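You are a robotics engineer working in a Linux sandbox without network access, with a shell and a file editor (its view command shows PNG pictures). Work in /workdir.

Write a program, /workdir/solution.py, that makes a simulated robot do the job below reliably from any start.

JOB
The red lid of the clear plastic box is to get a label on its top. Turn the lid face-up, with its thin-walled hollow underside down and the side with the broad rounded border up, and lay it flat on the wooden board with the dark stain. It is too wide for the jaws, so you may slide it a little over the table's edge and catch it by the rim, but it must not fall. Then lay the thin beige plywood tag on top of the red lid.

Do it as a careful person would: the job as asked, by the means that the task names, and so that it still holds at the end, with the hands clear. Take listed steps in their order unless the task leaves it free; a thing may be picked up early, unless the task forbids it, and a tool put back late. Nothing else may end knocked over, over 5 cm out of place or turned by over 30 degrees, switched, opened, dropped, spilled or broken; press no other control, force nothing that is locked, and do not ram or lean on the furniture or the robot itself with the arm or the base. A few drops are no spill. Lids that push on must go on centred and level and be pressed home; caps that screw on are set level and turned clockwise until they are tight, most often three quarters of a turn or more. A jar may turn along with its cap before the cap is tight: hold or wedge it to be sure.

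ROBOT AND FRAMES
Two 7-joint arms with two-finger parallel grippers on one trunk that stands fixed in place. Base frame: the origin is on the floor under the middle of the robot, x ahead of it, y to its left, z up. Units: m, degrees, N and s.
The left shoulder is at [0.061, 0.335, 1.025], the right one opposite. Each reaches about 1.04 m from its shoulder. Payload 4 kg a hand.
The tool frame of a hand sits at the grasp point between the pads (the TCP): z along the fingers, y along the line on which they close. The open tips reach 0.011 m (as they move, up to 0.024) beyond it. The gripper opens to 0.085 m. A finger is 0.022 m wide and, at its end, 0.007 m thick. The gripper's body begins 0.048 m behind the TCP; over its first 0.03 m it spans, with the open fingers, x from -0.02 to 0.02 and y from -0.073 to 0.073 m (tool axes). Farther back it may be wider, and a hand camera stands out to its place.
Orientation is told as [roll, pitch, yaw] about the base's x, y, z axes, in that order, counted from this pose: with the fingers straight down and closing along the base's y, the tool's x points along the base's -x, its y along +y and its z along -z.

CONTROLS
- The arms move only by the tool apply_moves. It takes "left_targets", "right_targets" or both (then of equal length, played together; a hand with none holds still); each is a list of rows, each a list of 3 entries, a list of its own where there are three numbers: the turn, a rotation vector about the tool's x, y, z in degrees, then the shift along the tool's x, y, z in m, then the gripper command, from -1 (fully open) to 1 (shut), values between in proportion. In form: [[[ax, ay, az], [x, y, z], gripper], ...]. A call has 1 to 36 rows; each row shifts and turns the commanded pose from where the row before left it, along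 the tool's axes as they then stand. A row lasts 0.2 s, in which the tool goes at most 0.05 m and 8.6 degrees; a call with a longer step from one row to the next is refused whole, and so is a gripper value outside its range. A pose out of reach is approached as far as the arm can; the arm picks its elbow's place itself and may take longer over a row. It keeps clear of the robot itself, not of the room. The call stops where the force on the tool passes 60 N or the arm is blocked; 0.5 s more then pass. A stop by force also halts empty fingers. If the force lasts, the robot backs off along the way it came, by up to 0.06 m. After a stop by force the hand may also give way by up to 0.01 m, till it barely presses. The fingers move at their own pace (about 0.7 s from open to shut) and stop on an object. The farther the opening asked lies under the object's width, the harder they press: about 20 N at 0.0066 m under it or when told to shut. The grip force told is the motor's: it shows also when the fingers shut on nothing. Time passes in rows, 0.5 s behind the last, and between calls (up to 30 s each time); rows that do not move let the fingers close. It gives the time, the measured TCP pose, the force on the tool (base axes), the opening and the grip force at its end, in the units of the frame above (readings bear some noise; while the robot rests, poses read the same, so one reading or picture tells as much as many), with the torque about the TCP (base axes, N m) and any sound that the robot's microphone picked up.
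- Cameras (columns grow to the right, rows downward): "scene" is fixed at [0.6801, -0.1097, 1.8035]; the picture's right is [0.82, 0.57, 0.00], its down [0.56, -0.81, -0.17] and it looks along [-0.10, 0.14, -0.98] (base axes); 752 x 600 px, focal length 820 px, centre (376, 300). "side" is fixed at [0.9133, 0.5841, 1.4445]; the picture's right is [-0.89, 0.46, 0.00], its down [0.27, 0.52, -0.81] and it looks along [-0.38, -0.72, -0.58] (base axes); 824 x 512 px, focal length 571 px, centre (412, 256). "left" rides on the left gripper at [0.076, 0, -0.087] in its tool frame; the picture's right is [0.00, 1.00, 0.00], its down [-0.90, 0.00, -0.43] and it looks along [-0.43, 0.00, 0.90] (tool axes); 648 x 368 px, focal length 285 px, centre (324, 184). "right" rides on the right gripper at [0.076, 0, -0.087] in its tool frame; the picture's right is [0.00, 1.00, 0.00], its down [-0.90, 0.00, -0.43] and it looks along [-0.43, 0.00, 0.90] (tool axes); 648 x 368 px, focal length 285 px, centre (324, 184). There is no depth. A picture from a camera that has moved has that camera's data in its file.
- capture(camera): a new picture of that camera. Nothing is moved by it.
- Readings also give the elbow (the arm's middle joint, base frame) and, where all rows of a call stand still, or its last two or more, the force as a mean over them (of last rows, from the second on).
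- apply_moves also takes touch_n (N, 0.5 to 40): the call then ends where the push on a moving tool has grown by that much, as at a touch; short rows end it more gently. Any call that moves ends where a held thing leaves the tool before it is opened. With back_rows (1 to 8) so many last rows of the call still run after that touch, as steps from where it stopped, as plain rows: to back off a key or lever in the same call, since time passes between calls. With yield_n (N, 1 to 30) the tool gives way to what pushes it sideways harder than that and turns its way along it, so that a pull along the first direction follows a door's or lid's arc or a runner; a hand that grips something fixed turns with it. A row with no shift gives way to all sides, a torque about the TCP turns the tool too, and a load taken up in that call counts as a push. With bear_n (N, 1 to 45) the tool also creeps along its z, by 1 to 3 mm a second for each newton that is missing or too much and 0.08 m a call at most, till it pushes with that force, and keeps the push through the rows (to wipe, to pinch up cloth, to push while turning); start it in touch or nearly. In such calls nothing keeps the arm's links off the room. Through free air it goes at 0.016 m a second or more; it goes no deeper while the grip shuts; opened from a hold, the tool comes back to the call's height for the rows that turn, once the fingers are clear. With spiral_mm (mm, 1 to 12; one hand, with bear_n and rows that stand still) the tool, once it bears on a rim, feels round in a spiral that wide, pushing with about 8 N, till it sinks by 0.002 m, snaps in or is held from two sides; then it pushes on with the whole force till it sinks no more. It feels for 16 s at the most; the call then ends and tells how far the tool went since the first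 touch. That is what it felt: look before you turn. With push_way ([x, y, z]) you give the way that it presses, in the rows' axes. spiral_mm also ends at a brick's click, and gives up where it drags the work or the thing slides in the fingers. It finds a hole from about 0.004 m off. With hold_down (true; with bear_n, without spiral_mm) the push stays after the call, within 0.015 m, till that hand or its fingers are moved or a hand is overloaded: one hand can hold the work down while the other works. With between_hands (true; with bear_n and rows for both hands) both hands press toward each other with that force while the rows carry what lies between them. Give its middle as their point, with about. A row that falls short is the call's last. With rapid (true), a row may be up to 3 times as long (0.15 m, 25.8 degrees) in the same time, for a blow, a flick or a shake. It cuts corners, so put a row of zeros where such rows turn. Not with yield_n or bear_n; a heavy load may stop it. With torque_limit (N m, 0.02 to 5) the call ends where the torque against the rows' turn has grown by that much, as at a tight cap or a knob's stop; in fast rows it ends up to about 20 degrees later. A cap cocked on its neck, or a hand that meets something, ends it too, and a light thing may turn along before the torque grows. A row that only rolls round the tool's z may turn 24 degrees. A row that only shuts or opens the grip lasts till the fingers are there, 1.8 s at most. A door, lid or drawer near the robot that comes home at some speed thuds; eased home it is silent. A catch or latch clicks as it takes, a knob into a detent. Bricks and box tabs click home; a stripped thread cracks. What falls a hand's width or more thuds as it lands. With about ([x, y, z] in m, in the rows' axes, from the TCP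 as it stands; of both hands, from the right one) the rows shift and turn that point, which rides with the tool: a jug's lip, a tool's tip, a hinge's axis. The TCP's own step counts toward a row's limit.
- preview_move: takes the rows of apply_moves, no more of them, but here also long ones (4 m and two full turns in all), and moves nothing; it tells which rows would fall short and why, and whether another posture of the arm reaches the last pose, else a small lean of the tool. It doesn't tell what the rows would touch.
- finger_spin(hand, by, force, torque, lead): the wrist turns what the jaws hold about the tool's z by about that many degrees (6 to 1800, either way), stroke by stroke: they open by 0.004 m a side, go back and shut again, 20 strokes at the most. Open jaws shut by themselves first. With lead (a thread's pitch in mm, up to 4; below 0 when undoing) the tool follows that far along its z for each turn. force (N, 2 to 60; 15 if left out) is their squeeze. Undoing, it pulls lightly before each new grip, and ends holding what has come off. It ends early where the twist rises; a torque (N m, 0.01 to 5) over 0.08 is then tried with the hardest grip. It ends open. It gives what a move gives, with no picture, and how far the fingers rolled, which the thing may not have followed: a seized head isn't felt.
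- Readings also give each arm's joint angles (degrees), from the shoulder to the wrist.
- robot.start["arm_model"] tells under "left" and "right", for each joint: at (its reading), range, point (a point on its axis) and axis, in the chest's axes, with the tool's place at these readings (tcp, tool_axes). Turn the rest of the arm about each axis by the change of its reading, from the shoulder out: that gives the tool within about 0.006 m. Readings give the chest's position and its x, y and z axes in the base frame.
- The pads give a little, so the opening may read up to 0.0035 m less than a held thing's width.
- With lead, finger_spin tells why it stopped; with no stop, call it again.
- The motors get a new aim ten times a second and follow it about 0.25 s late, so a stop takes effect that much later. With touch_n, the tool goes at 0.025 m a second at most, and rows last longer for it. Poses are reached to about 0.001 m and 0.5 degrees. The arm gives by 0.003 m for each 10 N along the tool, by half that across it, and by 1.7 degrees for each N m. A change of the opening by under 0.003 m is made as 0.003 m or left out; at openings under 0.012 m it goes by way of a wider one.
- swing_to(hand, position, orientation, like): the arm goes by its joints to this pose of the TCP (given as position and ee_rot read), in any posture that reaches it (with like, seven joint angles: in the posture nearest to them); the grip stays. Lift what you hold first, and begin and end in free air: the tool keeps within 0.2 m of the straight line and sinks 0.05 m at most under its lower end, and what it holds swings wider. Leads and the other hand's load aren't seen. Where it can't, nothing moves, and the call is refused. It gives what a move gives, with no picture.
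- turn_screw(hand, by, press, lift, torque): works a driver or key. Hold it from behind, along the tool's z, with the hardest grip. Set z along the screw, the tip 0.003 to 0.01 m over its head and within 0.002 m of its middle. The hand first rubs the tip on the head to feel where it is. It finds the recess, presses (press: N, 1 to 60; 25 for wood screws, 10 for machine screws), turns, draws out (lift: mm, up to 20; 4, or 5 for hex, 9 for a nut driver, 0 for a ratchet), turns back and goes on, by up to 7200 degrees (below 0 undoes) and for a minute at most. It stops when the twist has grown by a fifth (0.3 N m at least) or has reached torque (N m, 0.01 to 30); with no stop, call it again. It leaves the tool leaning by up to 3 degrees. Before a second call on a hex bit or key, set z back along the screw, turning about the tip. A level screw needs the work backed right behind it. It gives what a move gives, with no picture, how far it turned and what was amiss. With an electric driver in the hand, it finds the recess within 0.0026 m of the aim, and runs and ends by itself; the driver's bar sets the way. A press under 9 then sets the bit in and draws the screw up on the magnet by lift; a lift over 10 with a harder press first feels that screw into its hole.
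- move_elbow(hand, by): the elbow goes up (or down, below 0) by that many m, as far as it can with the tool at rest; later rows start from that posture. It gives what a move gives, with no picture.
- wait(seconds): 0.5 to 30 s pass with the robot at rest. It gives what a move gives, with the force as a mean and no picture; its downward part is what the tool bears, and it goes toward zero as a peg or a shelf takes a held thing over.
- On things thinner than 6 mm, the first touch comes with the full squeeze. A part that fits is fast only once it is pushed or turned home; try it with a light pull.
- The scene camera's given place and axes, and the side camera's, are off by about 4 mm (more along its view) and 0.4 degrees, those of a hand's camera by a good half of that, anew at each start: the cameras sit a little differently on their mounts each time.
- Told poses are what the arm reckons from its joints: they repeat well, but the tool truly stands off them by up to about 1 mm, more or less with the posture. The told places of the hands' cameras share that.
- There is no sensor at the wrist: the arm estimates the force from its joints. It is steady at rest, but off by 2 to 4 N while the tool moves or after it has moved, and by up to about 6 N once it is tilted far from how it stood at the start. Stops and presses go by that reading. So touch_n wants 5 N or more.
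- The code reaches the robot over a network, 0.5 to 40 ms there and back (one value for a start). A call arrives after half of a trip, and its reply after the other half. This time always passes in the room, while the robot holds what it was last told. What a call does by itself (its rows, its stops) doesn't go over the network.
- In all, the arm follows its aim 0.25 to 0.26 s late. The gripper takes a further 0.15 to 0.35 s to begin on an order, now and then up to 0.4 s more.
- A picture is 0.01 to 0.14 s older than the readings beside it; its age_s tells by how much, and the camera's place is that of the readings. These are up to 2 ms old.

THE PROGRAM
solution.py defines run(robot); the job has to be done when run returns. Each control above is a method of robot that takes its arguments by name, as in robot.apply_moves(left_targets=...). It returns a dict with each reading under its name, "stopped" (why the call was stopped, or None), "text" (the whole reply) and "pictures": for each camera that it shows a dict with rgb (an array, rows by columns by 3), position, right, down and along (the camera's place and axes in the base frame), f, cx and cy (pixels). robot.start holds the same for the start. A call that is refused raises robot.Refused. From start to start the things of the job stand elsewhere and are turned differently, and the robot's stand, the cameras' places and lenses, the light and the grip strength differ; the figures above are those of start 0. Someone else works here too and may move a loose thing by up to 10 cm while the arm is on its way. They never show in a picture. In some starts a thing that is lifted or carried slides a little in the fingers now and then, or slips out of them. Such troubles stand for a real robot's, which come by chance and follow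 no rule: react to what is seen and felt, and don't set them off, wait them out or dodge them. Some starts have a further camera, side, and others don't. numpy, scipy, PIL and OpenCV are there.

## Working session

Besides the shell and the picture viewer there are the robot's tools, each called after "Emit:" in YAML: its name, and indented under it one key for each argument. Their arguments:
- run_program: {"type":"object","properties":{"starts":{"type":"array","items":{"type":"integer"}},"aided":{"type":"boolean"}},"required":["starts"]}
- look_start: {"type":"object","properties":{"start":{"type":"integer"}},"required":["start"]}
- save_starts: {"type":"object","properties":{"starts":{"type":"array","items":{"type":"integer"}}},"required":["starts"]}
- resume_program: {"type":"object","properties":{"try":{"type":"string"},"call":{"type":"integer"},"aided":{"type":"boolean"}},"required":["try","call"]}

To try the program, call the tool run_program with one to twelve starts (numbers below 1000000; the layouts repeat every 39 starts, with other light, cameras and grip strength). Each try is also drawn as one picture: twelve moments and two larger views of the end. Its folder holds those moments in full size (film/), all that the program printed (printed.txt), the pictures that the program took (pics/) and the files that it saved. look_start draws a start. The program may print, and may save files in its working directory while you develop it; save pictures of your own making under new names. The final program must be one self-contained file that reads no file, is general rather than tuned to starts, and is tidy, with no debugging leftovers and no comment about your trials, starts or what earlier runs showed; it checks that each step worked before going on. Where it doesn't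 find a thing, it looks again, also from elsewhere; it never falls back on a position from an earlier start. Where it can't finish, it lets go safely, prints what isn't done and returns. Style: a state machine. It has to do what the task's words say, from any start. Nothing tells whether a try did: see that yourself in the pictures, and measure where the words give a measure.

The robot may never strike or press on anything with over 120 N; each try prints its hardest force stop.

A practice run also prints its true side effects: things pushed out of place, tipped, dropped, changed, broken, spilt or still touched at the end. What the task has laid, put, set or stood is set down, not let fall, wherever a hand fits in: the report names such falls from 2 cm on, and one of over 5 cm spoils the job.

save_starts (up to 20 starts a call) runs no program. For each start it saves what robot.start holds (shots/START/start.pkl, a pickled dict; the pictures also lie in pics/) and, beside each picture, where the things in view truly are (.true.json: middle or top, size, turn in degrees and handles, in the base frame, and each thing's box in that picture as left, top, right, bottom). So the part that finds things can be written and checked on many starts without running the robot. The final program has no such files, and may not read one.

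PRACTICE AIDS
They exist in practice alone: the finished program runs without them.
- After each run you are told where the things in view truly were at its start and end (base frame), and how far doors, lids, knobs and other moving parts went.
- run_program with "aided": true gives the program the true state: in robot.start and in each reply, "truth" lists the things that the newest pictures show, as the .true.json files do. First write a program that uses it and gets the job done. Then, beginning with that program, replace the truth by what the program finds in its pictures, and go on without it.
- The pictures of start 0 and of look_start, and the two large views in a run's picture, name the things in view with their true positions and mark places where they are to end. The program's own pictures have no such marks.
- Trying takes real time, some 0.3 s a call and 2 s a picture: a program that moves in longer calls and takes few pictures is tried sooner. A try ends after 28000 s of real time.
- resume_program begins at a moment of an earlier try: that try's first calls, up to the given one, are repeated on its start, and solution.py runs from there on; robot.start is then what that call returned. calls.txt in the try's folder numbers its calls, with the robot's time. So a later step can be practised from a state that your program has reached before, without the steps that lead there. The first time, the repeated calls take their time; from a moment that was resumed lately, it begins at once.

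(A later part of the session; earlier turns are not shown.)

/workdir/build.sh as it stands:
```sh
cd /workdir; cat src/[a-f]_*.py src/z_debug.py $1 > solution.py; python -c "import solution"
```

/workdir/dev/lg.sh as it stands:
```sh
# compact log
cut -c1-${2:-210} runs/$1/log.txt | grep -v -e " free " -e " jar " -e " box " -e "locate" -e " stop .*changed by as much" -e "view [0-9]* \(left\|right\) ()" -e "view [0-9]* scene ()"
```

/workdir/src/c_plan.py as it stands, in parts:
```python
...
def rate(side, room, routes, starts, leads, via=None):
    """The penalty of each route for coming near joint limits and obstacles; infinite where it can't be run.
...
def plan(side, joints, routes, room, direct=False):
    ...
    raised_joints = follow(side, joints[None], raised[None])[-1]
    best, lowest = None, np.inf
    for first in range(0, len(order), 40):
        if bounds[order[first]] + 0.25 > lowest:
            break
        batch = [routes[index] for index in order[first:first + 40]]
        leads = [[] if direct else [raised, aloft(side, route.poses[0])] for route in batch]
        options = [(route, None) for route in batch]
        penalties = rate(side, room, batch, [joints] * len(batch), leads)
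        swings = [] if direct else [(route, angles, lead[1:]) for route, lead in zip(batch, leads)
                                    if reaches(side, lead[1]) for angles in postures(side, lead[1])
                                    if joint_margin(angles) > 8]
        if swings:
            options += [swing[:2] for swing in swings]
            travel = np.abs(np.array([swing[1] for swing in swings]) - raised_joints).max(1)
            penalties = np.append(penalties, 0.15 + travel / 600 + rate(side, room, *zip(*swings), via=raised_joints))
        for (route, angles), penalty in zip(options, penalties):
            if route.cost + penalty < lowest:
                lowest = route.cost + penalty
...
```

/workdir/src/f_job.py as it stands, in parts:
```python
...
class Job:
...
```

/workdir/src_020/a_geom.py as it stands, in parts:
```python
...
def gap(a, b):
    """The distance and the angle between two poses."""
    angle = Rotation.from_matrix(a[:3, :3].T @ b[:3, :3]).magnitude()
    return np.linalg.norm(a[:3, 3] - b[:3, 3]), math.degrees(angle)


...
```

Emit:
run_program:
  starts: [50,52,56,57,58,59,60,62,63,66,67,68]
  aided: true

```text
start 50: the program ran to its end; ended at 160 s after 91 calls; force stops 0; side effects: none; picture: runs/023_start50/film.png
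truly, at the start (base frame, m): lid middle [0.753, -0.1, 0.768], turned -92.0 degrees; brown wooden board middle [0.608, 0.136, 0.767], turned 116.0 degrees; plywood tag middle [0.914, 0.03, 0.761], turned -97.0 degrees
truly, at the end (base frame, m): lid middle [0.611, 0.132, 0.782], turned -91.0 degrees; brown wooden board middle [0.608, 0.136, 0.767], turned 116.0 degrees; plywood tag middle [0.614, 0.133, 0.788], turned -90.0 degrees; lidded box middle [0.6, -0.396, 0.79], turned -122.0 degrees
truly, parts that move: block pair turns from 0 (shut) to 16 (open) degrees: 0 at the start, 0 to 0 on the way, 0 at the end; block pair turns from 0 (shut) to 16 (open) degrees: 0 at the start, 0 to 0 on the way, 0 at the end; block pair turns from 0 (shut) to 16 (open) degrees: 0 at the start, 0 to 0 on the way, 0 at the end; block pair turns from 0 (shut) to 16 (open) degrees: -0 at the start, -0 to -0 on the way, -0 at the end; block pair turns from 0 (shut) to 16 (open) degrees: 0 at the start, 0 to 0 on the way, 0 at the end; block pair turns from 0 (shut) to 16 (open) degrees: -0 at the start, -0 to -0 on the way, -0 at the end; block pair turns from 0 (shut) to 16 (open) degrees: -0 at the start, -0 to -0 on the way, -0 at the end; left table drawer slides from 0 (shut) to 300 (open) mm: 0 at the start, 0 to 0 on the way, 0 at the end
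Done: the lid lies face-up on the board and the tag lies on the lid.

start 52: the program ran to its end; ended at 119 s after 68 calls; force stops 0; side effects: none; picture: runs/023_start52/film.png
truly, at the start (base frame, m): lid middle [0.753, -0.1, 0.768], turned -92.0 degrees; brown wooden board middle [0.509, 0.247, 0.767], turned 34.0 degrees; plywood tag middle [0.817, 0.068, 0.761], turned -67.0 degrees
truly, at the end (base frame, m): lid middle [0.51, 0.247, 0.782], turned -117.0 degrees; brown wooden board middle [0.509, 0.247, 0.767], turned 34.0 degrees; plywood tag middle [0.512, 0.248, 0.788], turned -117.0 degrees; lidded box middle [0.473, -0.504, 0.79], turned -99.0 degrees
truly, parts that move: right table drawer slides from 0 (shut) to 300 (open) mm: 0 at the start, 0 to 0 on the way, 0 at the end; block pair turns from 0 (shut) to 16 (open) degrees: 0.1 at the start, 0.1 to 0.1 on the way, 0.1 at the end; block pair turns from 0 (shut) to 16 (open) degrees: 0.1 at the start, 0.1 to 0.1 on the way, 0.1 at the end; block pair turns from 0 (shut) to 16 (open) degrees: 0 at the start, 0 to 0 on the way, 0 at the end; block pair turns from 0 (shut) to 16 (open) degrees: 0.1 at the start, 0.1 to 0.1 on the way, 0.1 at the end; block pair turns from 0 (shut) to 16 (open) degrees: 0 at the start, 0 to 0 on the way, 0 at the end; block pair turns from 0 (shut) to 16 (open) degrees: 0.1 at the start, 0.1 to 0.1 on the way, 0.1 at the end; block pair turns from 0 (shut) to 16 (open) degrees: 0 at the start, 0 to 0 on the way, 0 at the end
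Done: the lid lies face-up on the board and the tag lies on the lid.

start 56: the program ran to its end; ended at 116 s after 66 calls; force stops 0; side effects: none; picture: runs/023_start56/film.png
truly, at the start (base frame, m): lid middle [0.803, -0.05, 0.768], turned -92.0 degrees; brown wooden board middle [0.58, 0.099, 0.767], turned 43.0 degrees; plywood tag middle [0.758, 0.08, 0.761], turned 168.0 degrees
truly, at the end (base frame, m): lid middle [0.581, 0.102, 0.782], turned -110.0 degrees; brown wooden board middle [0.58, 0.099, 0.767], turned 43.0 degrees; plywood tag middle [0.579, 0.097, 0.788], turned -111.0 degrees; lidded box middle [0.551, -0.473, 0.79], turned -100.0 degrees
truly, parts that move: right table drawer slides from 0 (shut) to 300 (open) mm: 0 at the start, 0 to 0 on the way, 0 at the end; block pair turns from 0 (shut) to 16 (open) degrees: 0.1 at the start, 0 to 0.1 on the way, 0 at the end; block pair turns from 0 (shut) to 16 (open) degrees: 0.1 at the start, 0.1 to 0.1 on the way, 0.1 at the end; block pair turns from 0 (shut) to 16 (open) degrees: 0.1 at the start, 0.1 to 0.1 on the way, 0.1 at the end; block pair turns from 0 (shut) to 16 (open) degrees: 0 at the start, 0 to 0 on the way, 0 at the end; block pair turns from 0 (shut) to 16 (open) degrees: 0.1 at the start, 0.1 to 0.1 on the way, 0.1 at the end; block pair turns from 0 (shut) to 16 (open) degrees: 0 at the start, 0 to 0 on the way, 0 at the end; block pair turns from 0 (shut) to 16 (open) degrees: -1.5 at the start, -1.5 to -1.5 on the way, -1.5 at the end
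Done: the lid lies face-up on the board and the tag lies on the lid.

start 57: the program ran to its end; ended at 117 s after 67 calls; force stops 0; side effects: none; picture: runs/023_start57/film.png
truly, at the start (base frame, m): lid middle [0.703, -0.1, 0.768], turned -92.0 degrees; brown wooden board middle [0.534, -0.005, 0.767], turned 88.0 degrees; plywood tag middle [0.643, 0.034, 0.761], turned -96.0 degrees
truly, at the end (base frame, m): lid middle [0.533, -0.003, 0.782], turned -68.0 degrees; brown wooden board middle [0.534, -0.005, 0.767], turned 88.0 degrees; plywood tag middle [0.534, -0.001, 0.788], turned -67.0 degrees; lidded box middle [0.555, -0.528, 0.79], turned -42.0 degrees; lid middle [0.81, -0.1, 0.927], turned -90.0 degrees
truly, parts that move: block pair turns from 0 (shut) to 16 (open) degrees: 0.1 at the start, 0.1 to 0.1 on the way, 0.1 at the end; block pair turns from 0 (shut) to 16 (open) degrees: 0.1 at the start, 0.1 to 0.1 on the way, 0.1 at the end; block pair turns from 0 (shut) to 16 (open) degrees: 0.1 at the start, 0.1 to 0.1 on the way, 0.1 at the end; block pair turns from 0 (shut) to 16 (open) degrees: 0 at the start, 0 to 0 on the way, 0 at the end; block pair turns from 0 (shut) to 16 (open) degrees: 0.1 at the start, 0.1 to 0.1 on the way, 0.1 at the end; block pair turns from 0 (shut) to 16 (open) degrees: 0 at the start, 0 to 0 on the way, 0 at the end; block pair turns from 0 (shut) to 16 (open) degrees: 0 at the start, 0 to 0 on the way, 0 at the end; block pair turns from 0 (shut) to 16 (open) degrees: 0.1 at the start, 0.1 to 0.1 on the way, 0.1 at the end
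Done: the lid lies face-up on the board and the tag lies on the lid.

start 58: the program ran to its end; ended at 151 s after 81 calls; force stops 0; side effects: none; picture: runs/023_start58/film.png
truly, at the start (base frame, m): lid middle [0.753, -0.1, 0.768], turned -92.0 degrees; brown wooden board middle [0.589, 0.33, 0.767], turned 60.0 degrees; plywood tag middle [0.781, 0.066, 0.761], turned 88.0 degrees
truly, at the end (base frame, m): lid middle [0.59, 0.326, 0.782], turned -85.0 degrees; brown wooden board middle [0.589, 0.33, 0.767], turned 60.0 degrees; plywood tag middle [0.59, 0.324, 0.788], turned 95.0 degrees; lidded box middle [0.633, -0.299, 0.79], turned -96.0 degrees
truly, parts that move: block pair turns from 0 (shut) to 16 (open) degrees: 0 at the start, 0 to 0 on the way, 0 at the end; block pair turns from 0 (shut) to 16 (open) degrees: 0 at the start, 0 to 0 on the way, 0 at the end; block pair turns from 0 (shut) to 16 (open) degrees: 0 at the start, 0 to 0 on the way, 0 at the end; block pair turns from 0 (shut) to 16 (open) degrees: -0 at the start, -0 to -0 on the way, -0 at the end; block pair turns from 0 (shut) to 16 (open) degrees: 0 at the start, 0 to 0 on the way, 0 at the end; block pair turns from 0 (shut) to 16 (open) degrees: -0 at the start, -0 to -0 on the way, -0 at the end; block pair turns from 0 (shut) to 16 (open) degrees: -0 at the start, -0 to -0 on the way, -0 at the end; block pair turns from 0 (shut) to 16 (open) degrees: -0 at the start, -0 to -0 on the way, -0 at the end
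Done: the lid lies face-up on the board and the tag lies on the lid.

start 59: the program ran to its end; ended at 116 s after 68 calls; force stops 0; side effects: none; picture: runs/023_start59/film.png
truly, at the start (base frame, m): lid middle [0.703, -0.1, 0.768], turned -92.0 degrees; brown wooden board middle [0.492, -0.07, 0.767], turned 109.0 degrees; plywood tag middle [0.689, 0.068, 0.761], turned 44.0 degrees; lidded box middle [0.583, -0.328, 0.79], turned -14.0 degrees
truly, at the end (base frame, m): lid middle [0.492, -0.072, 0.782], turned -98.0 degrees; brown wooden board middle [0.492, -0.07, 0.767], turned 109.0 degrees; plywood tag middle [0.491, -0.074, 0.788], turned 82.0 degrees; lidded box middle [0.583, -0.328, 0.79], turned -14.0 degrees; lid middle [0.81, -0.1, 0.927], turned -90.0 degrees; cut length of line middle [0.713, 0.213, 0.76]
truly, parts that move: block pair turns from 0 (shut) to 16 (open) degrees: 0 at the start, 0 to 0 on the way, 0 at the end; block pair turns from 0 (shut) to 16 (open) degrees: 0 at the start, 0 to 0 on the way, 0 at the end; block pair turns from 0 (shut) to 16 (open) degrees: 0 at the start, 0 to 0 on the way, 0 at the end; block pair turns from 0 (shut) to 16 (open) degrees: -0 at the start, -0 to -0 on the way, -0 at the end; block pair turns from 0 (shut) to 16 (open) degrees: 0 at the start, 0 to 0 on the way, 0 at the end; block pair turns from 0 (shut) to 16 (open) degrees: -0 at the start, -0 to -0 on the way, -0 at the end; block pair turns from 0 (shut) to 16 (open) degrees: -0 at the start, -0 to -0 on the way, -0 at the end; block pair turns from 0 (shut) to 16 (open) degrees: -0 at the start, -0 to -0 on the way, -0 at the end
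Done: the lid lies face-up on the board and the tag lies on the lid.

start 60: the program ran to its end; ended at 113 s after 65 calls; force stops 0; side effects: none; picture: runs/023_start60/film.png
truly, at the start (base frame, m): lid middle [0.803, -0.1, 0.768], turned -92.0 degrees; brown wooden board middle [0.615, 0.195, 0.767], turned -60.0 degrees; plywood tag middle [0.771, 0.096, 0.761], turned -92.0 degrees
truly, at the end (base frame, m): lid middle [0.615, 0.188, 0.782], turned -84.0 degrees; brown wooden board middle [0.615, 0.195, 0.767], turned -60.0 degrees; plywood tag middle [0.614, 0.188, 0.788], turned 84.0 degrees; lidded box middle [0.663, -0.532, 0.79], turned -92.0 degrees
truly, parts that move: block pair turns from 0 (shut) to 16 (open) degrees: 0 at the start, 0 to 0 on the way, 0 at the end; block pair turns from 0 (shut) to 16 (open) degrees: 0 at the start, 0 to 0 on the way, 0 at the end; left table drawer slides from 0 (shut) to 300 (open) mm: 0 at the start, 0 to 0 on the way, 0 at the end; block pair turns from 0 (shut) to 16 (open) degrees: 0 at the start, 0 to 0 on the way, 0 at the end; block pair turns from 0 (shut) to 16 (open) degrees: -0 at the start, -0 to -0 on the way, -0 at the end; block pair turns from 0 (shut) to 16 (open) degrees: -0 at the start, -0 to -0 on the way, -0 at the end; block pair turns from 0 (shut) to 16 (open) degrees: 0 at the start, 0 to 0 on the way, 0 at the end; block pair turns from 0 (shut) to 16 (open) degrees: -0 at the start, -0 to -0 on the way, -0 at the end
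Done: the lid lies face-up on the board and the tag lies on the lid.

start 62: the program ran to its end; ended at 109 s after 65 calls; force stops 0; side effects: none; picture: runs/023_start62/film.png
truly, at the start (base frame, m): lid middle [0.753, -0.1, 0.768], turned -92.0 degrees; brown wooden board middle [0.482, 0.045, 0.767], turned -178.0 degrees; plywood tag middle [0.733, 0.063, 0.761], turned 178.0 degrees
truly, at the end (base frame, m): lid middle [0.483, 0.036, 0.782], turned -117.0 degrees; brown wooden board middle [0.482, 0.045, 0.767], turned -178.0 degrees; plywood tag middle [0.484, 0.037, 0.788], turned -116.0 degrees; lidded box middle [0.54, -0.28, 0.79], turned 155.0 degrees
truly, parts that move: block pair turns from 0 (shut) to 16 (open) degrees: 0 at the start, 0 to 0 on the way, 0 at the end; block pair turns from 0 (shut) to 16 (open) degrees: 0 at the start, 0 to 0 on the way, 0 at the end; block pair turns from 0 (shut) to 16 (open) degrees: -0 at the start, -0 to -0 on the way, -0 at the end; block pair turns from 0 (shut) to 16 (open) degrees: 0 at the start, 0 to 0 on the way, 0 at the end; left table drawer slides from 0 (shut) to 300 (open) mm: 0 at the start, 0 to 0 on the way, 0 at the end; block pair turns from 0 (shut) to 16 (open) degrees: -0 at the start, -0 to -0 on the way, -0 at the end; block pair turns from 0 (shut) to 16 (open) degrees: 0 at the start, 0 to 0 on the way, 0 at the end; block pair turns from 0 (shut) to 16 (open) degrees: -0 at the start, -0 to -0 on the way, -0 at the end
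Done: the lid lies face-up on the board and the tag lies on the lid.

start 63: the program ran to its end; ended at 118 s after 67 calls; force stops 0; side effects: none; picture: runs/023_start63/film.png
truly, at the start (base frame, m): lid middle [0.803, -0.05, 0.768], turned -92.0 degrees; brown wooden board middle [0.564, 0.269, 0.767], turned -142.0 degrees; plywood tag middle [0.859, 0.092, 0.761], turned -23.0 degrees
truly, at the end (base frame, m): lid middle [0.568, 0.268, 0.782], turned -99.0 degrees; brown wooden board middle [0.564, 0.269, 0.767], turned -142.0 degrees; plywood tag middle [0.569, 0.265, 0.788], turned -98.0 degrees; lidded box middle [0.625, -0.097, 0.79], turned -22.0 degrees
truly, parts that move: block pair turns from 0 (shut) to 16 (open) degrees: 0 at the start, 0 to 0 on the way, 0 at the end; block pair turns from 0 (shut) to 16 (open) degrees: 0 at the start, 0 to 0 on the way, 0 at the end; block pair turns from 0 (shut) to 16 (open) degrees: 0 at the start, 0 to 0 on the way, 0 at the end; left table drawer slides from 0 (shut) to 300 (open) mm: 0 at the start, 0 to 0 on the way, 0 at the end; block pair turns from 0 (shut) to 16 (open) degrees: -0 at the start, -0 to -0 on the way, -0 at the end; block pair turns from 0 (shut) to 16 (open) degrees: 0 at the start, 0 to 0 on the way, 0 at the end; block pair turns from 0 (shut) to 16 (open) degrees: -0 at the start, -0 to -0 on the way, -0 at the end; block pair turns from 0 (shut) to 16 (open) degrees: 0.1 at the start, 0.1 to 0.1 on the way, 0.1 at the end
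Done: the lid lies face-up on the board and the tag lies on the lid.

start 66: the program ran to its end; ended at 115 s after 68 calls; force stops 0; side effects: none; picture: runs/023_start66/film.png
truly, at the start (base frame, m): lid middle [0.802, -0.151, 0.77], turned -83.0 degrees; brown wooden board middle [0.623, 0.162, 0.767], turned -78.0 degrees; plywood tag middle [0.754, -0.057, 0.761], turned -79.0 degrees
truly, at the end (base frame, m): lid middle [0.623, 0.16, 0.782], turned -56.0 degrees; brown wooden board middle [0.623, 0.162, 0.767], turned -78.0 degrees; plywood tag middle [0.624, 0.16, 0.788], turned -57.0 degrees
truly, parts that move: left table drawer slides from 0 (shut) to 300 (open) mm: 0 at the start, 0 to 0 on the way, 0 at the end; block pair turns from 0 (shut) to 16 (open) degrees: 0 at the start, 0 to 0 on the way, 0 at the end; block pair turns from 0 (shut) to 16 (open) degrees: 0 at the start, 0 to 0 on the way, 0 at the end; block pair turns from 0 (shut) to 16 (open) degrees: -0 at the start, -0 to -0 on the way, -0 at the end; block pair turns from 0 (shut) to 16 (open) degrees: 0 at the start, 0 to 0 on the way, 0 at the end; block pair turns from 0 (shut) to 16 (open) degrees: -0 at the start, -0 to -0 on the way, -0 at the end; block pair turns from 0 (shut) to 16 (open) degrees: 0 at the start, 0 to 0 on the way, 0 at the end; block pair turns from 0 (shut) to 16 (open) degrees: -0 at the start, -0 to -0 on the way, -0 at the end
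Done: the lid lies face-up on the board and the tag lies on the lid.

start 67: the program ran to its end; ended at 177 s after 83 calls; force stops 0; side effects: none; picture: runs/023_start67/film.png
truly, at the start (base frame, m): lid middle [0.8, -0.102, 0.777], turned -89.0 degrees; brown wooden board middle [0.701, -0.073, 0.767], turned -169.0 degrees; plywood tag middle [0.851, 0.041, 0.761], turned -155.0 degrees; lidded box middle [0.697, -0.237, 0.79], turned 95.0 degrees
truly, at the end (base frame, m): lid middle [0.702, -0.071, 0.782], turned -14.0 degrees; brown wooden board middle [0.701, -0.073, 0.767], turned -169.0 degrees; plywood tag middle [0.702, -0.069, 0.788], turned 166.0 degrees; lidded box middle [0.697, -0.237, 0.79], turned 95.0 degrees
truly, parts that move: block pair turns from 0 (shut) to 16 (open) degrees: 0 at the start, 0 to 0 on the way, 0 at the end; block pair turns from 0 (shut) to 16 (open) degrees: 0 at the start, 0 to 0 on the way, 0 at the end; left table drawer slides from 0 (shut) to 300 (open) mm: 0 at the start, 0 to 0 on the way, 0 at the end; block pair turns from 0 (shut) to 16 (open) degrees: 0 at the start, 0 to 0 on the way, 0 at the end; block pair turns from 0 (shut) to 16 (open) degrees: -0 at the start, -0 to -0 on the way, -0 at the end; block pair turns from 0 (shut) to 16 (open) degrees: -0 at the start, -0 to -0 on the way, -0 at the end; block pair turns from 0 (shut) to 16 (open) degrees: 0 at the start, 0 to 0 on the way, 0 at the end; block pair turns from 0 (shut) to 16 (open) degrees: -0 at the start, -0 to -0 on the way, -0 at the end
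PINCH_LID: the right arm did not arrive: it fell short
Done: the lid lies face-up on the board and the tag lies on the lid.

start 68: the program ran to its end; ended at 118 s after 69 calls; force stops 0; side effects: none; picture: runs/023_start68/film.png
truly, at the start (base frame, m): lid middle [0.753, -0.05, 0.768], turned -92.0 degrees; brown wooden board middle [0.567, 0.077, 0.767], turned -145.0 degrees; plywood tag middle [0.76, 0.135, 0.761], turned 117.0 degrees
truly, at the end (base frame, m): lid middle [0.566, 0.075, 0.782], turned -112.0 degrees; brown wooden board middle [0.567, 0.077, 0.767], turned -145.0 degrees; plywood tag middle [0.567, 0.072, 0.788], turned 68.0 degrees; lidded box middle [0.676, -0.536, 0.79], turned 33.0 degrees
truly, parts that move: block pair turns from 0 (shut) to 16 (open) degrees: 0 at the start, 0 to 0 on the way, 0 at the end; block pair turns from 0 (shut) to 16 (open) degrees: 0 at the start, 0 to 0 on the way, 0 at the end; block pair turns from 0 (shut) to 16 (open) degrees: 0 at the start, 0 to 0 on the way, 0 at the end; block pair turns from 0 (shut) to 16 (open) degrees: -0 at the start, -0 to -0 on the way, -0 at the end; left table drawer slides from 0 (shut) to 300 (open) mm: 0 at the start, 0 to 0 on the way, 0 at the end; block pair turns from 0 (shut) to 16 (open) degrees: 0 at the start, 0 to 0 on the way, 0 at the end; block pair turns from 0 (shut) to 16 (open) degrees: -0 at the start, -0 to -0 on the way, -0 at the end; block pair turns from 0 (shut) to 16 (open) degrees: 0.1 at the start, 0.1 to 0.1 on the way, 0.1 at the end
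Done: the lid lies face-up on the board and the tag lies on the lid.
```

```bash
cd /workdir; sh dev/lg.sh 023_start67 200 | grep -v "view .* \(left\|right\)" | sed -n 1,50p; echo; sh dev/lg.sh 023_start50 200 | grep -v "view .* \(left\|right\)" | sed -n '/STATE PICK_TAG/,$p' | grep -v "spot \(lid\|board\)"| head -42
```

```text
  0.0 STATE SURVEY
  0.0   view 0 scene ((lid,(0.8,-0.102,0.777),-89,171),(brown,(0.701,-0.073,0.767),-169,0),(plywo,(0.851,0.041,0.761),-155,0))
  0.0 spot board [0.7102 -0.0763 0.7670 yaw 11.0 tilt 0.0]
  0.0 spot lid [0.8046 -0.1083 0.7764 yaw 89.8 tilt 8.2]
  0.0 STATE PINCH_LID
  0.0 costs left 0.5206 0.6796
  0.0 costs right 1.474 1.251
 11.7 swing left [1.0, 1.0, 2.0, -2.0, 0.0, -2.0, 0.0]
 13.0 route right 0.68  [0.8016 -0.1916 0.7988 yaw -0.5 tilt 167.9]
 16.2 short (0.3665,120.4) [-16.9, 55.1, -107.3, 70.6, 65.5, 117.6, 175.5]
 16.2 PRINT PINCH_LID: the right arm did not arrive: it fell short
 16.2 STATE RECOVER
 30.1 swing left [1.0, 0.0, 1.0, -0.0, -0.0, 0.0, 0.0]
 49.0 swing right [-0.0, 0.0, -1.0, -0.0, 0.0, 0.0, -0.0]
 49.9 STATE SURVEY
 49.9   view 3 scene ((lid,(0.8,-0.102,0.777),-89,171),(brown,(0.701,-0.073,0.767),-169,0),(plywo,(0.851,0.041,0.761),-155,0))
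 49.9 spot board [0.7076 -0.0752 0.7670 yaw 10.9 tilt 0.0]
 49.9 spot lid [0.8069 -0.1036 0.7762 yaw 90.3 tilt 8.3]
 49.9 STATE PINCH_LID
 49.9 costs left 0.6071 0.6955
 49.9 costs right 1.382 1.253
 62.0 swing left [-0.0, 1.0, -0.0, -1.0, 0.0, 0.0, -0.0]
 63.3 route right 0.7  [0.8047 -0.1868 0.7991 yaw 0.1 tilt 168.1]
 69.2   view 7 scene ((lid,(0.8,-0.102,0.777),-89,171),(brown,(0.701,-0.073,0.767),-169,0),(plywo,(0.851,0.041,0.761),-155,0))
 69.2 spot lid [0.7966 -0.1020 0.7767 yaw 90.8 tilt 8.2]
 75.6 touch short -0.0051
 77.8 take lid 0.0032 17.3
 82.1 STATE HAND_OVER
 82.1   view 9 scene ((lid,(0.603,0.023,0.909),-70,178),(brown,(0.701,-0.073,0.767),-169,0),(plywo,(0.851,0.041,0.761),-155,0))
 82.1 hold [0.5986 0.0219 0.9073 yaw 110.1 tilt 178.3] (0.00291,1.845)
 86.4 take lid 0.0168 22.2
 89.6 STATE TURN_LID
100.9 swing right [1.0, -0.0, 3.0, 1.0, -2.0, -1.0, 1.0]
108.0 STATE SET_LID_DOWN
108.0   view 11 scene ((lid,(0.596,0.018,0.907),-70,2),(brown,(0.701,-0.073,0.767),-169,0),(plywo,(0.851,0.041,0.761),-155,0))
108.0 hold [0.5960 0.0127 0.9089 yaw 110.7 tilt 0.3] (0.008611,0.524)
108.0 spot board [0.6981 -0.0768 0.7670 yaw 10.8 tilt 0.0]
108.0 route left 0.29 direct [0.6098 -0.0473 0.8394 yaw -104.5 tilt 107.9]
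111.1   view 13 scene ((lid,(0.695,-0.074,0.857),-14,20),(brown,(0.701,-0.073,0.767),-169,0),(plywo,(0.851,0.041,0.761),-155,0))
111.1 hold [0.6930 -0.0783 0.8580 yaw 165.0 tilt 18.4] (0.006404,0.9106)
111.1 spot board [0.6991 -0.0761 0.7670 yaw 10.9 tilt 0.0]
123.9 STATE SURVEY
136.2 swing left [2.0, 1.0, 4.0, -1.0, 0.0, -1.0, 1.0]
137.1   view 14 scene ((lid,(0.701,-0.072,0.782),-14,0),(brown,(0.701,-0.073,0.767),-169,0),(plywo,(0.851,0.041,0.761),-155,0))
137.1 spot lid [0.7021 -0.0732 0.7685 yaw 165.2 tilt 0.0]
137.1 spot board [0.7027 -0.0735 0.7670 yaw 10.9 tilt 0.0]
137.1 spot lid [0.6990 -0.0725 0.7825 yaw 165.7 tilt 0.0]
137.1 lid offset [-0.0037, 0.001]
137.1 spot tag [0.8496 0.0407 0.7615 yaw 24.6 tilt 0.0]
137.1 spot tag [0.8506 0.0409 0.7615 yaw 24.6 tilt 0.0]

 75.2 STATE PICK_TAG
 75.2 costs (None,None)
 75.2 STATE DRAG_TAG
 75.2 costs (1.58,3.68)
 75.2 drag [-0.1352, 0.0362, 0.0]
 75.2 route left 1.58  [0.9280 0.0484 0.7881 yaw -19.1 tilt 138.0]
 87.5 swing left [-0.0, 1.0, -0.0, -0.0, 0.0, -0.0, -0.0]
 89.4   view 15 scene ((lid,(0.608,0.132,0.782),-91,0),(brown,(0.608,0.136,0.767),116,0),(plywo,(0.914,0.03,0.761),-97,0))
 89.4 spot tag [0.9125 0.0309 0.7615 yaw 83.7 tilt 0.0]
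 94.1 touch short 0.0003
 99.5 STATE SURVEY
105.9   view 16 scene ((lid,(0.608,0.132,0.782),-91,0),(brown,(0.608,0.136,0.767),116,0),(plywo,(0.805,0.059,0.761),-94,0))
105.9 lid offset [-0.0026, -0.0044]
105.9 spot tag [0.8084 0.0599 0.7615 yaw 85.7 tilt 0.0]
105.9 spot tag [0.8094 0.0600 0.7615 yaw 85.7 tilt 0.0]
105.9 STATE PICK_TAG
105.9 costs (None,None)
105.9 STATE DRAG_TAG
105.9 costs (0.68,1.08)
105.9 drag [-0.0866, -0.05, 0.0]
105.9 route left 0.68  [0.8251 0.0740 0.7892 yaw 172.2 tilt 150.0]
113.8   view 20 scene ((lid,(0.608,0.132,0.782),-91,0),(brown,(0.608,0.136,0.767),116,0),(plywo,(0.805,0.059,0.761),-94,0))
113.8 spot tag [0.8088 0.0619 0.7615 yaw 85.6 tilt 0.0]
118.4 touch short 0.0002
122.8 STATE SURVEY
126.4   view 21 scene ((lid,(0.608,0.132,0.782),-91,0),(brown,(0.608,0.136,0.767),116,0),(plywo,(0.731,0.018,0.761),-92,0))
126.4 lid offset [-0.0026, -0.0052]
126.4 spot tag [0.7343 0.0188 0.7615 yaw 87.9 tilt 0.0]
126.4 spot tag [0.7350 0.0189 0.7615 yaw 87.9 tilt 0.0]
126.4 STATE PICK_TAG
126.4 costs (0.9,0.85)
126.4 route right 0.85  [0.7349 0.0181 0.7804 yaw 87.9 tilt 150.0]
134.7   view 25 scene ((lid,(0.608,0.132,0.782),-91,0),(brown,(0.608,0.136,0.767),116,0),(plywo,(0.731,0.018,0.761),-92,0))
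134.7 spot tag [0.7327 0.0159 0.7615 yaw 88.1 tilt 0.0]
139.4 touch short -0.0005
142.1 take tag 0.05 18.2
144.0 STATE LAY_TAG
144.0 route right 0.26 direct [0.6109 0.1299 0.8103 yaw 89.0 tilt 150.0]
146.2   view 28 scene ((lid,(0.608,0.132,0.782),-91,0),(brown,(0.608,0.136,0.767),116,0),(plywo,(0.613,0.135,0.849),-90,0))
151.2 touch short -0.0003
155.8 STATE SURVEY
159.9   view 29 scene ((lid,(0.611,0.132,0.782),-91,0),(brown,(0.608,0.136,0.767),116,0),(plywo,(0.614,0.133,0.788),-90,0))
```

View /workdir/runs/023_start67/film.png

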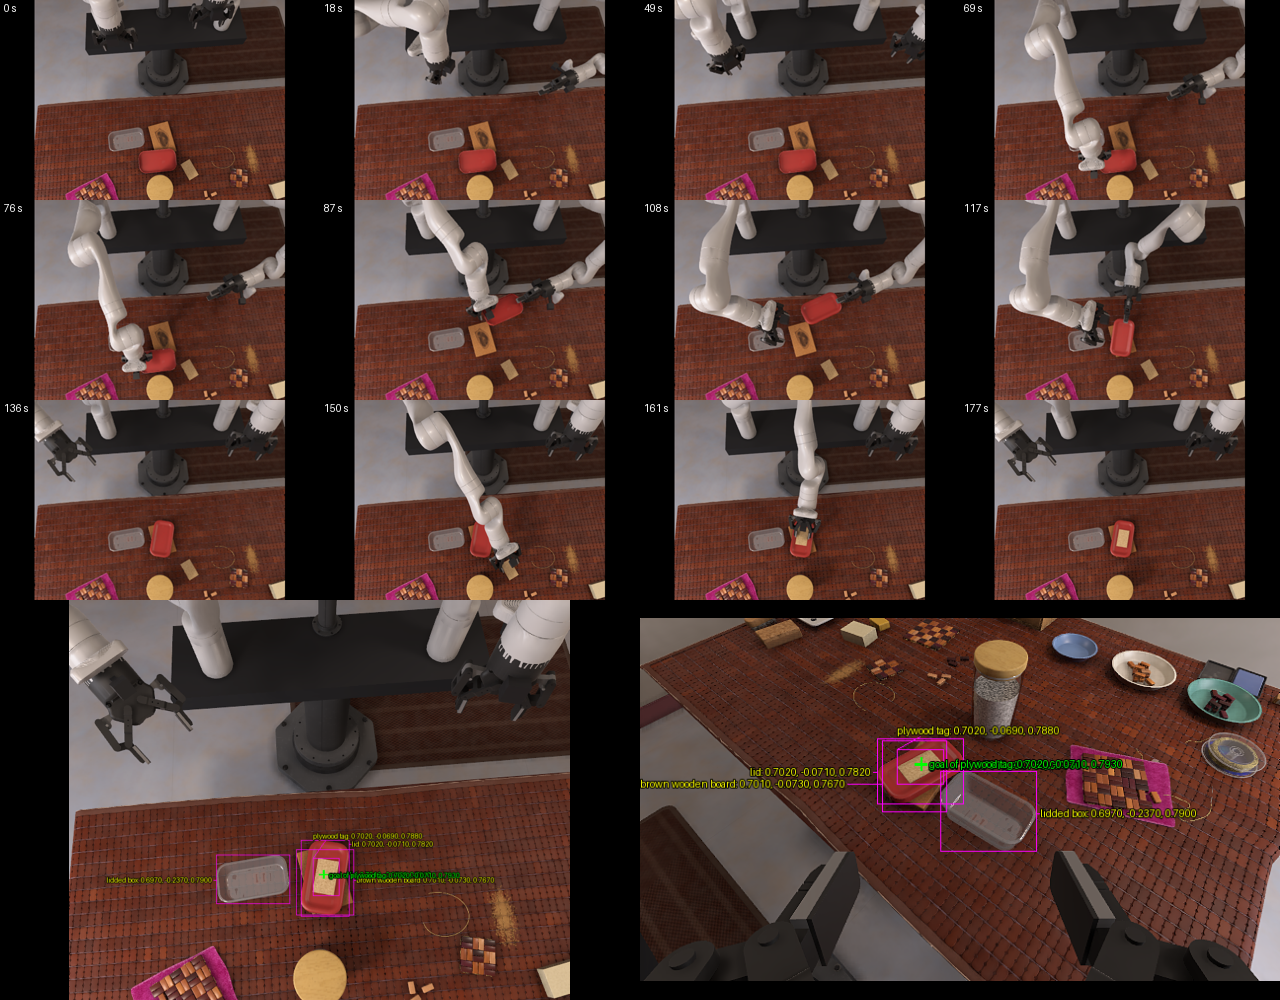

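```bash
cd /workdir; python - <<'EOF'
p='src/c_plan.py'; s=open(p).read()
s=s.replace('''        penalties = rate(side, room, batch, [joints] * len(batch), leads)
''','''        penalties = rate(side, room, batch, [joints] * len(batch), leads)
        penalties[[gap(raised, route.poses[0])[1] > 170 for route in batch]] = np.inf   # a half turn may go either way
''')
open(p,'w').write(s)
EOF
cat > dev/x_tag.py <<'EOF'

_init = Job.__init__
def _i(self, robot):
    _init(self, robot); self.face_up = True
Job.__init__ = _i
EOF
sh build.sh dev/x_tag.py; grep -n " 103\.\| 96\.\| 102\." runs/022_start50/calls.txt
```

```text
52:52 96.6 s apply_moves
53:53 103.0 s apply_moves
54:54 103.0 s capture
55:55 103.0 s capture
56:56 103.0 s capture
```

Emit:
resume_program:
  try: "022_start50"
  call: 53
  aided: true

```text
start 50: the program ran to its end; ended at 220 s after 64 calls; force stops 0; side effects: none; picture: runs/024_start50/film.png
truly, at the start (base frame, m): lid middle [0.753, -0.1, 0.768], turned -92.0 degrees; brown wooden board middle [0.608, 0.136, 0.767], turned 116.0 degrees; plywood tag middle [0.914, 0.03, 0.761], turned -97.0 degrees
truly, at the end (base frame, m): lid middle [0.606, 0.132, 0.782], turned -91.0 degrees; brown wooden board middle [0.608, 0.136, 0.767], turned 116.0 degrees; plywood tag middle [0.604, 0.13, 0.788], turned -91.0 degrees; lidded box middle [0.6, -0.396, 0.79], turned -122.0 degrees; lid middle [0.86, -0.1, 0.927], turned -90.0 degrees
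truly, parts that move: block pair turns from 0 (shut) to 16 (open) degrees: 0 at the start, 0 to 0 on the way, 0 at the end; block pair turns from 0 (shut) to 16 (open) degrees: 0 at the start, 0 to 0 on the way, 0 at the end; block pair turns from 0 (shut) to 16 (open) degrees: 0 at the start, 0 to 0 on the way, 0 at the end; block pair turns from 0 (shut) to 16 (open) degrees: -0 at the start, -0 to -0 on the way, -0 at the end; block pair turns from 0 (shut) to 16 (open) degrees: 0 at the start, 0 to 0 on the way, 0 at the end; block pair turns from 0 (shut) to 16 (open) degrees: -0 at the start, -0 to -0 on the way, -0 at the end; block pair turns from 0 (shut) to 16 (open) degrees: -0 at the start, -0 to -0 on the way, -0 at the end; left table drawer slides from 0 (shut) to 300 (open) mm: 0 at the start, 0 to 0 on the way, 0 at the end
Done: the lid lies face-up on the board and the tag lies on the lid.
```

```bash
cd /workdir; sh dev/lg.sh 024_start50 200 | grep -v "view .* \(left\|right\)" | grep -v "spot \(lid\|board\)\|lid offset" | sed 's/(lid.*(plywo/(plywo/' | head -70
```

```text
104.8 STATE SURVEY
104.8   view 0 scene ((plywo,(0.986,-0.039,0.761),-96,0))
104.8 spot tag [0.9928 -0.0401 0.7615 yaw 83.9 tilt 0.0]
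104.8 STATE PICK_TAG
104.8 costs (None,None)
104.8 STATE DRAG_TAG
104.8 costs (6.1,None)
104.8 drag [-0.1212, 0.07, 0.0]
104.8 route left 6.1  [0.9832 0.0104 0.7842 yaw -21.6 tilt 119.0]
117.8 swing left [0.0, 0.0, 1.0, -1.0, -2.0, 0.0, 2.0]
120.3   view 4 scene ((plywo,(0.986,-0.039,0.761),-96,0))
120.3 spot tag [0.9856 -0.0386 0.7615 yaw 84.2 tilt 0.0]
125.9 touch short 0.0000
131.4 STATE SURVEY
135.6   view 5 scene ((plywo,(0.909,0.006,0.761),-92,0))
135.6 spot tag [0.9096 0.0087 0.7615 yaw 87.7 tilt 0.0]
135.6 STATE PICK_TAG
135.6 costs (None,None)
135.6 STATE DRAG_TAG
135.6 costs (1.67,4.59)
135.6 drag [-0.1352, 0.0362, 0.0]
135.6 route left 1.67  [0.9031 0.0129 0.7881 yaw -32.7 tilt 138.0]
144.3   view 9 scene ((plywo,(0.909,0.006,0.761),-92,0))
144.3 spot tag [0.9074 0.0073 0.7615 yaw 88.0 tilt 0.0]
149.1 touch short 0.0003
154.5 STATE SURVEY
160.1   view 10 scene ((plywo,(0.823,0.031,0.761),-88,0))
160.1 spot tag [0.8260 0.0328 0.7615 yaw 91.9 tilt 0.0]
160.1 spot tag [0.8275 0.0331 0.7615 yaw 91.9 tilt 0.0]
160.1 STATE PICK_TAG
160.1 costs (None,None)
160.1 STATE DRAG_TAG
160.1 costs (0.72,1.15)
160.1 drag [-0.0966, -0.0259, 0.0]
160.1 route left 0.72  [0.8416 0.0490 0.7892 yaw -9.1 tilt 150.0]
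171.1   view 14 scene ((plywo,(0.823,0.031,0.761),-88,0))
171.1 spot tag [0.8215 0.0320 0.7615 yaw 92.2 tilt 0.0]
175.8 touch short 0.0004
180.3 STATE SURVEY
186.4   view 15 scene ((plywo,(0.75,0.013,0.761),-87,0))
186.4 spot tag [0.7537 0.0147 0.7615 yaw 92.9 tilt 0.0]
186.4 spot tag [0.7546 0.0149 0.7615 yaw 92.9 tilt 0.0]
186.4 STATE PICK_TAG
186.4 costs (0.88,4.17)
186.4 route left 0.88  [0.7546 0.0157 0.7804 yaw -87.1 tilt 150.0]
195.4   view 19 scene ((plywo,(0.75,0.013,0.761),-87,0))
195.4 spot tag [0.7493 0.0159 0.7615 yaw 93.3 tilt 0.0]
199.9 touch short 0.0003
202.4 take tag 0.05 18.8
204.4 STATE LAY_TAG
204.4 route left 0.26 direct [0.6099 0.1358 0.8111 yaw -91.2 tilt 150.0]
206.4   view 22 scene ((plywo,(0.608,0.13,0.849),-91,0))
211.3 touch short -0.0001
216.1 STATE SURVEY
220.1   view 23 scene ((plywo,(0.604,0.13,0.788),-91,0))
220.1 spot tag [0.6076 0.1321 0.7888 yaw 89.3 tilt 0.0]
220.1 PRINT Done: the lid lies face-up on the board and the tag lies on the lid.
```

View /workdir/runs/024_start50/film.png

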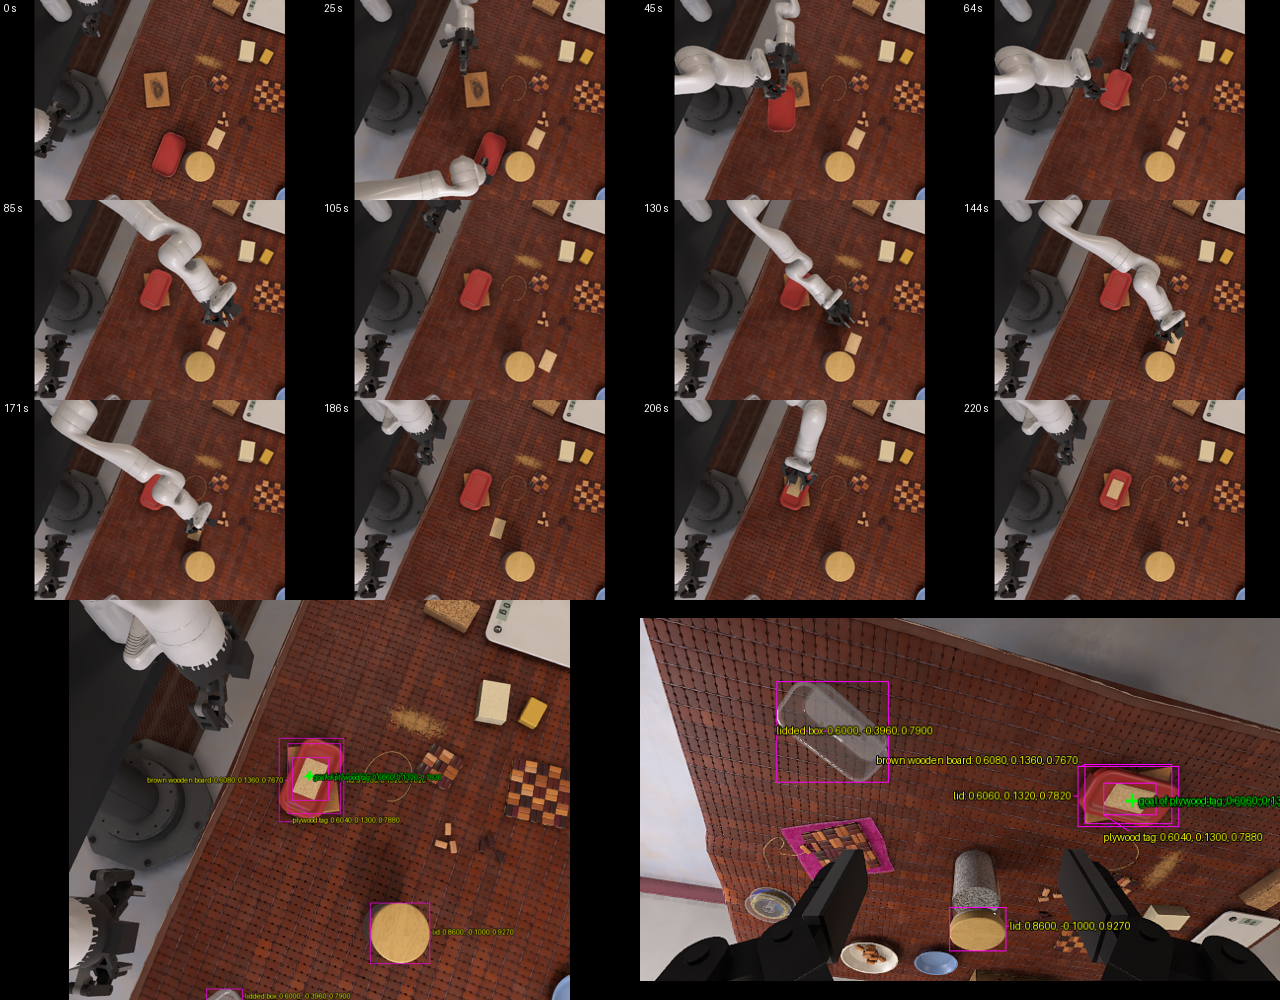

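```bash
cd /workdir; sh build.sh
```

```text
(no output)
```

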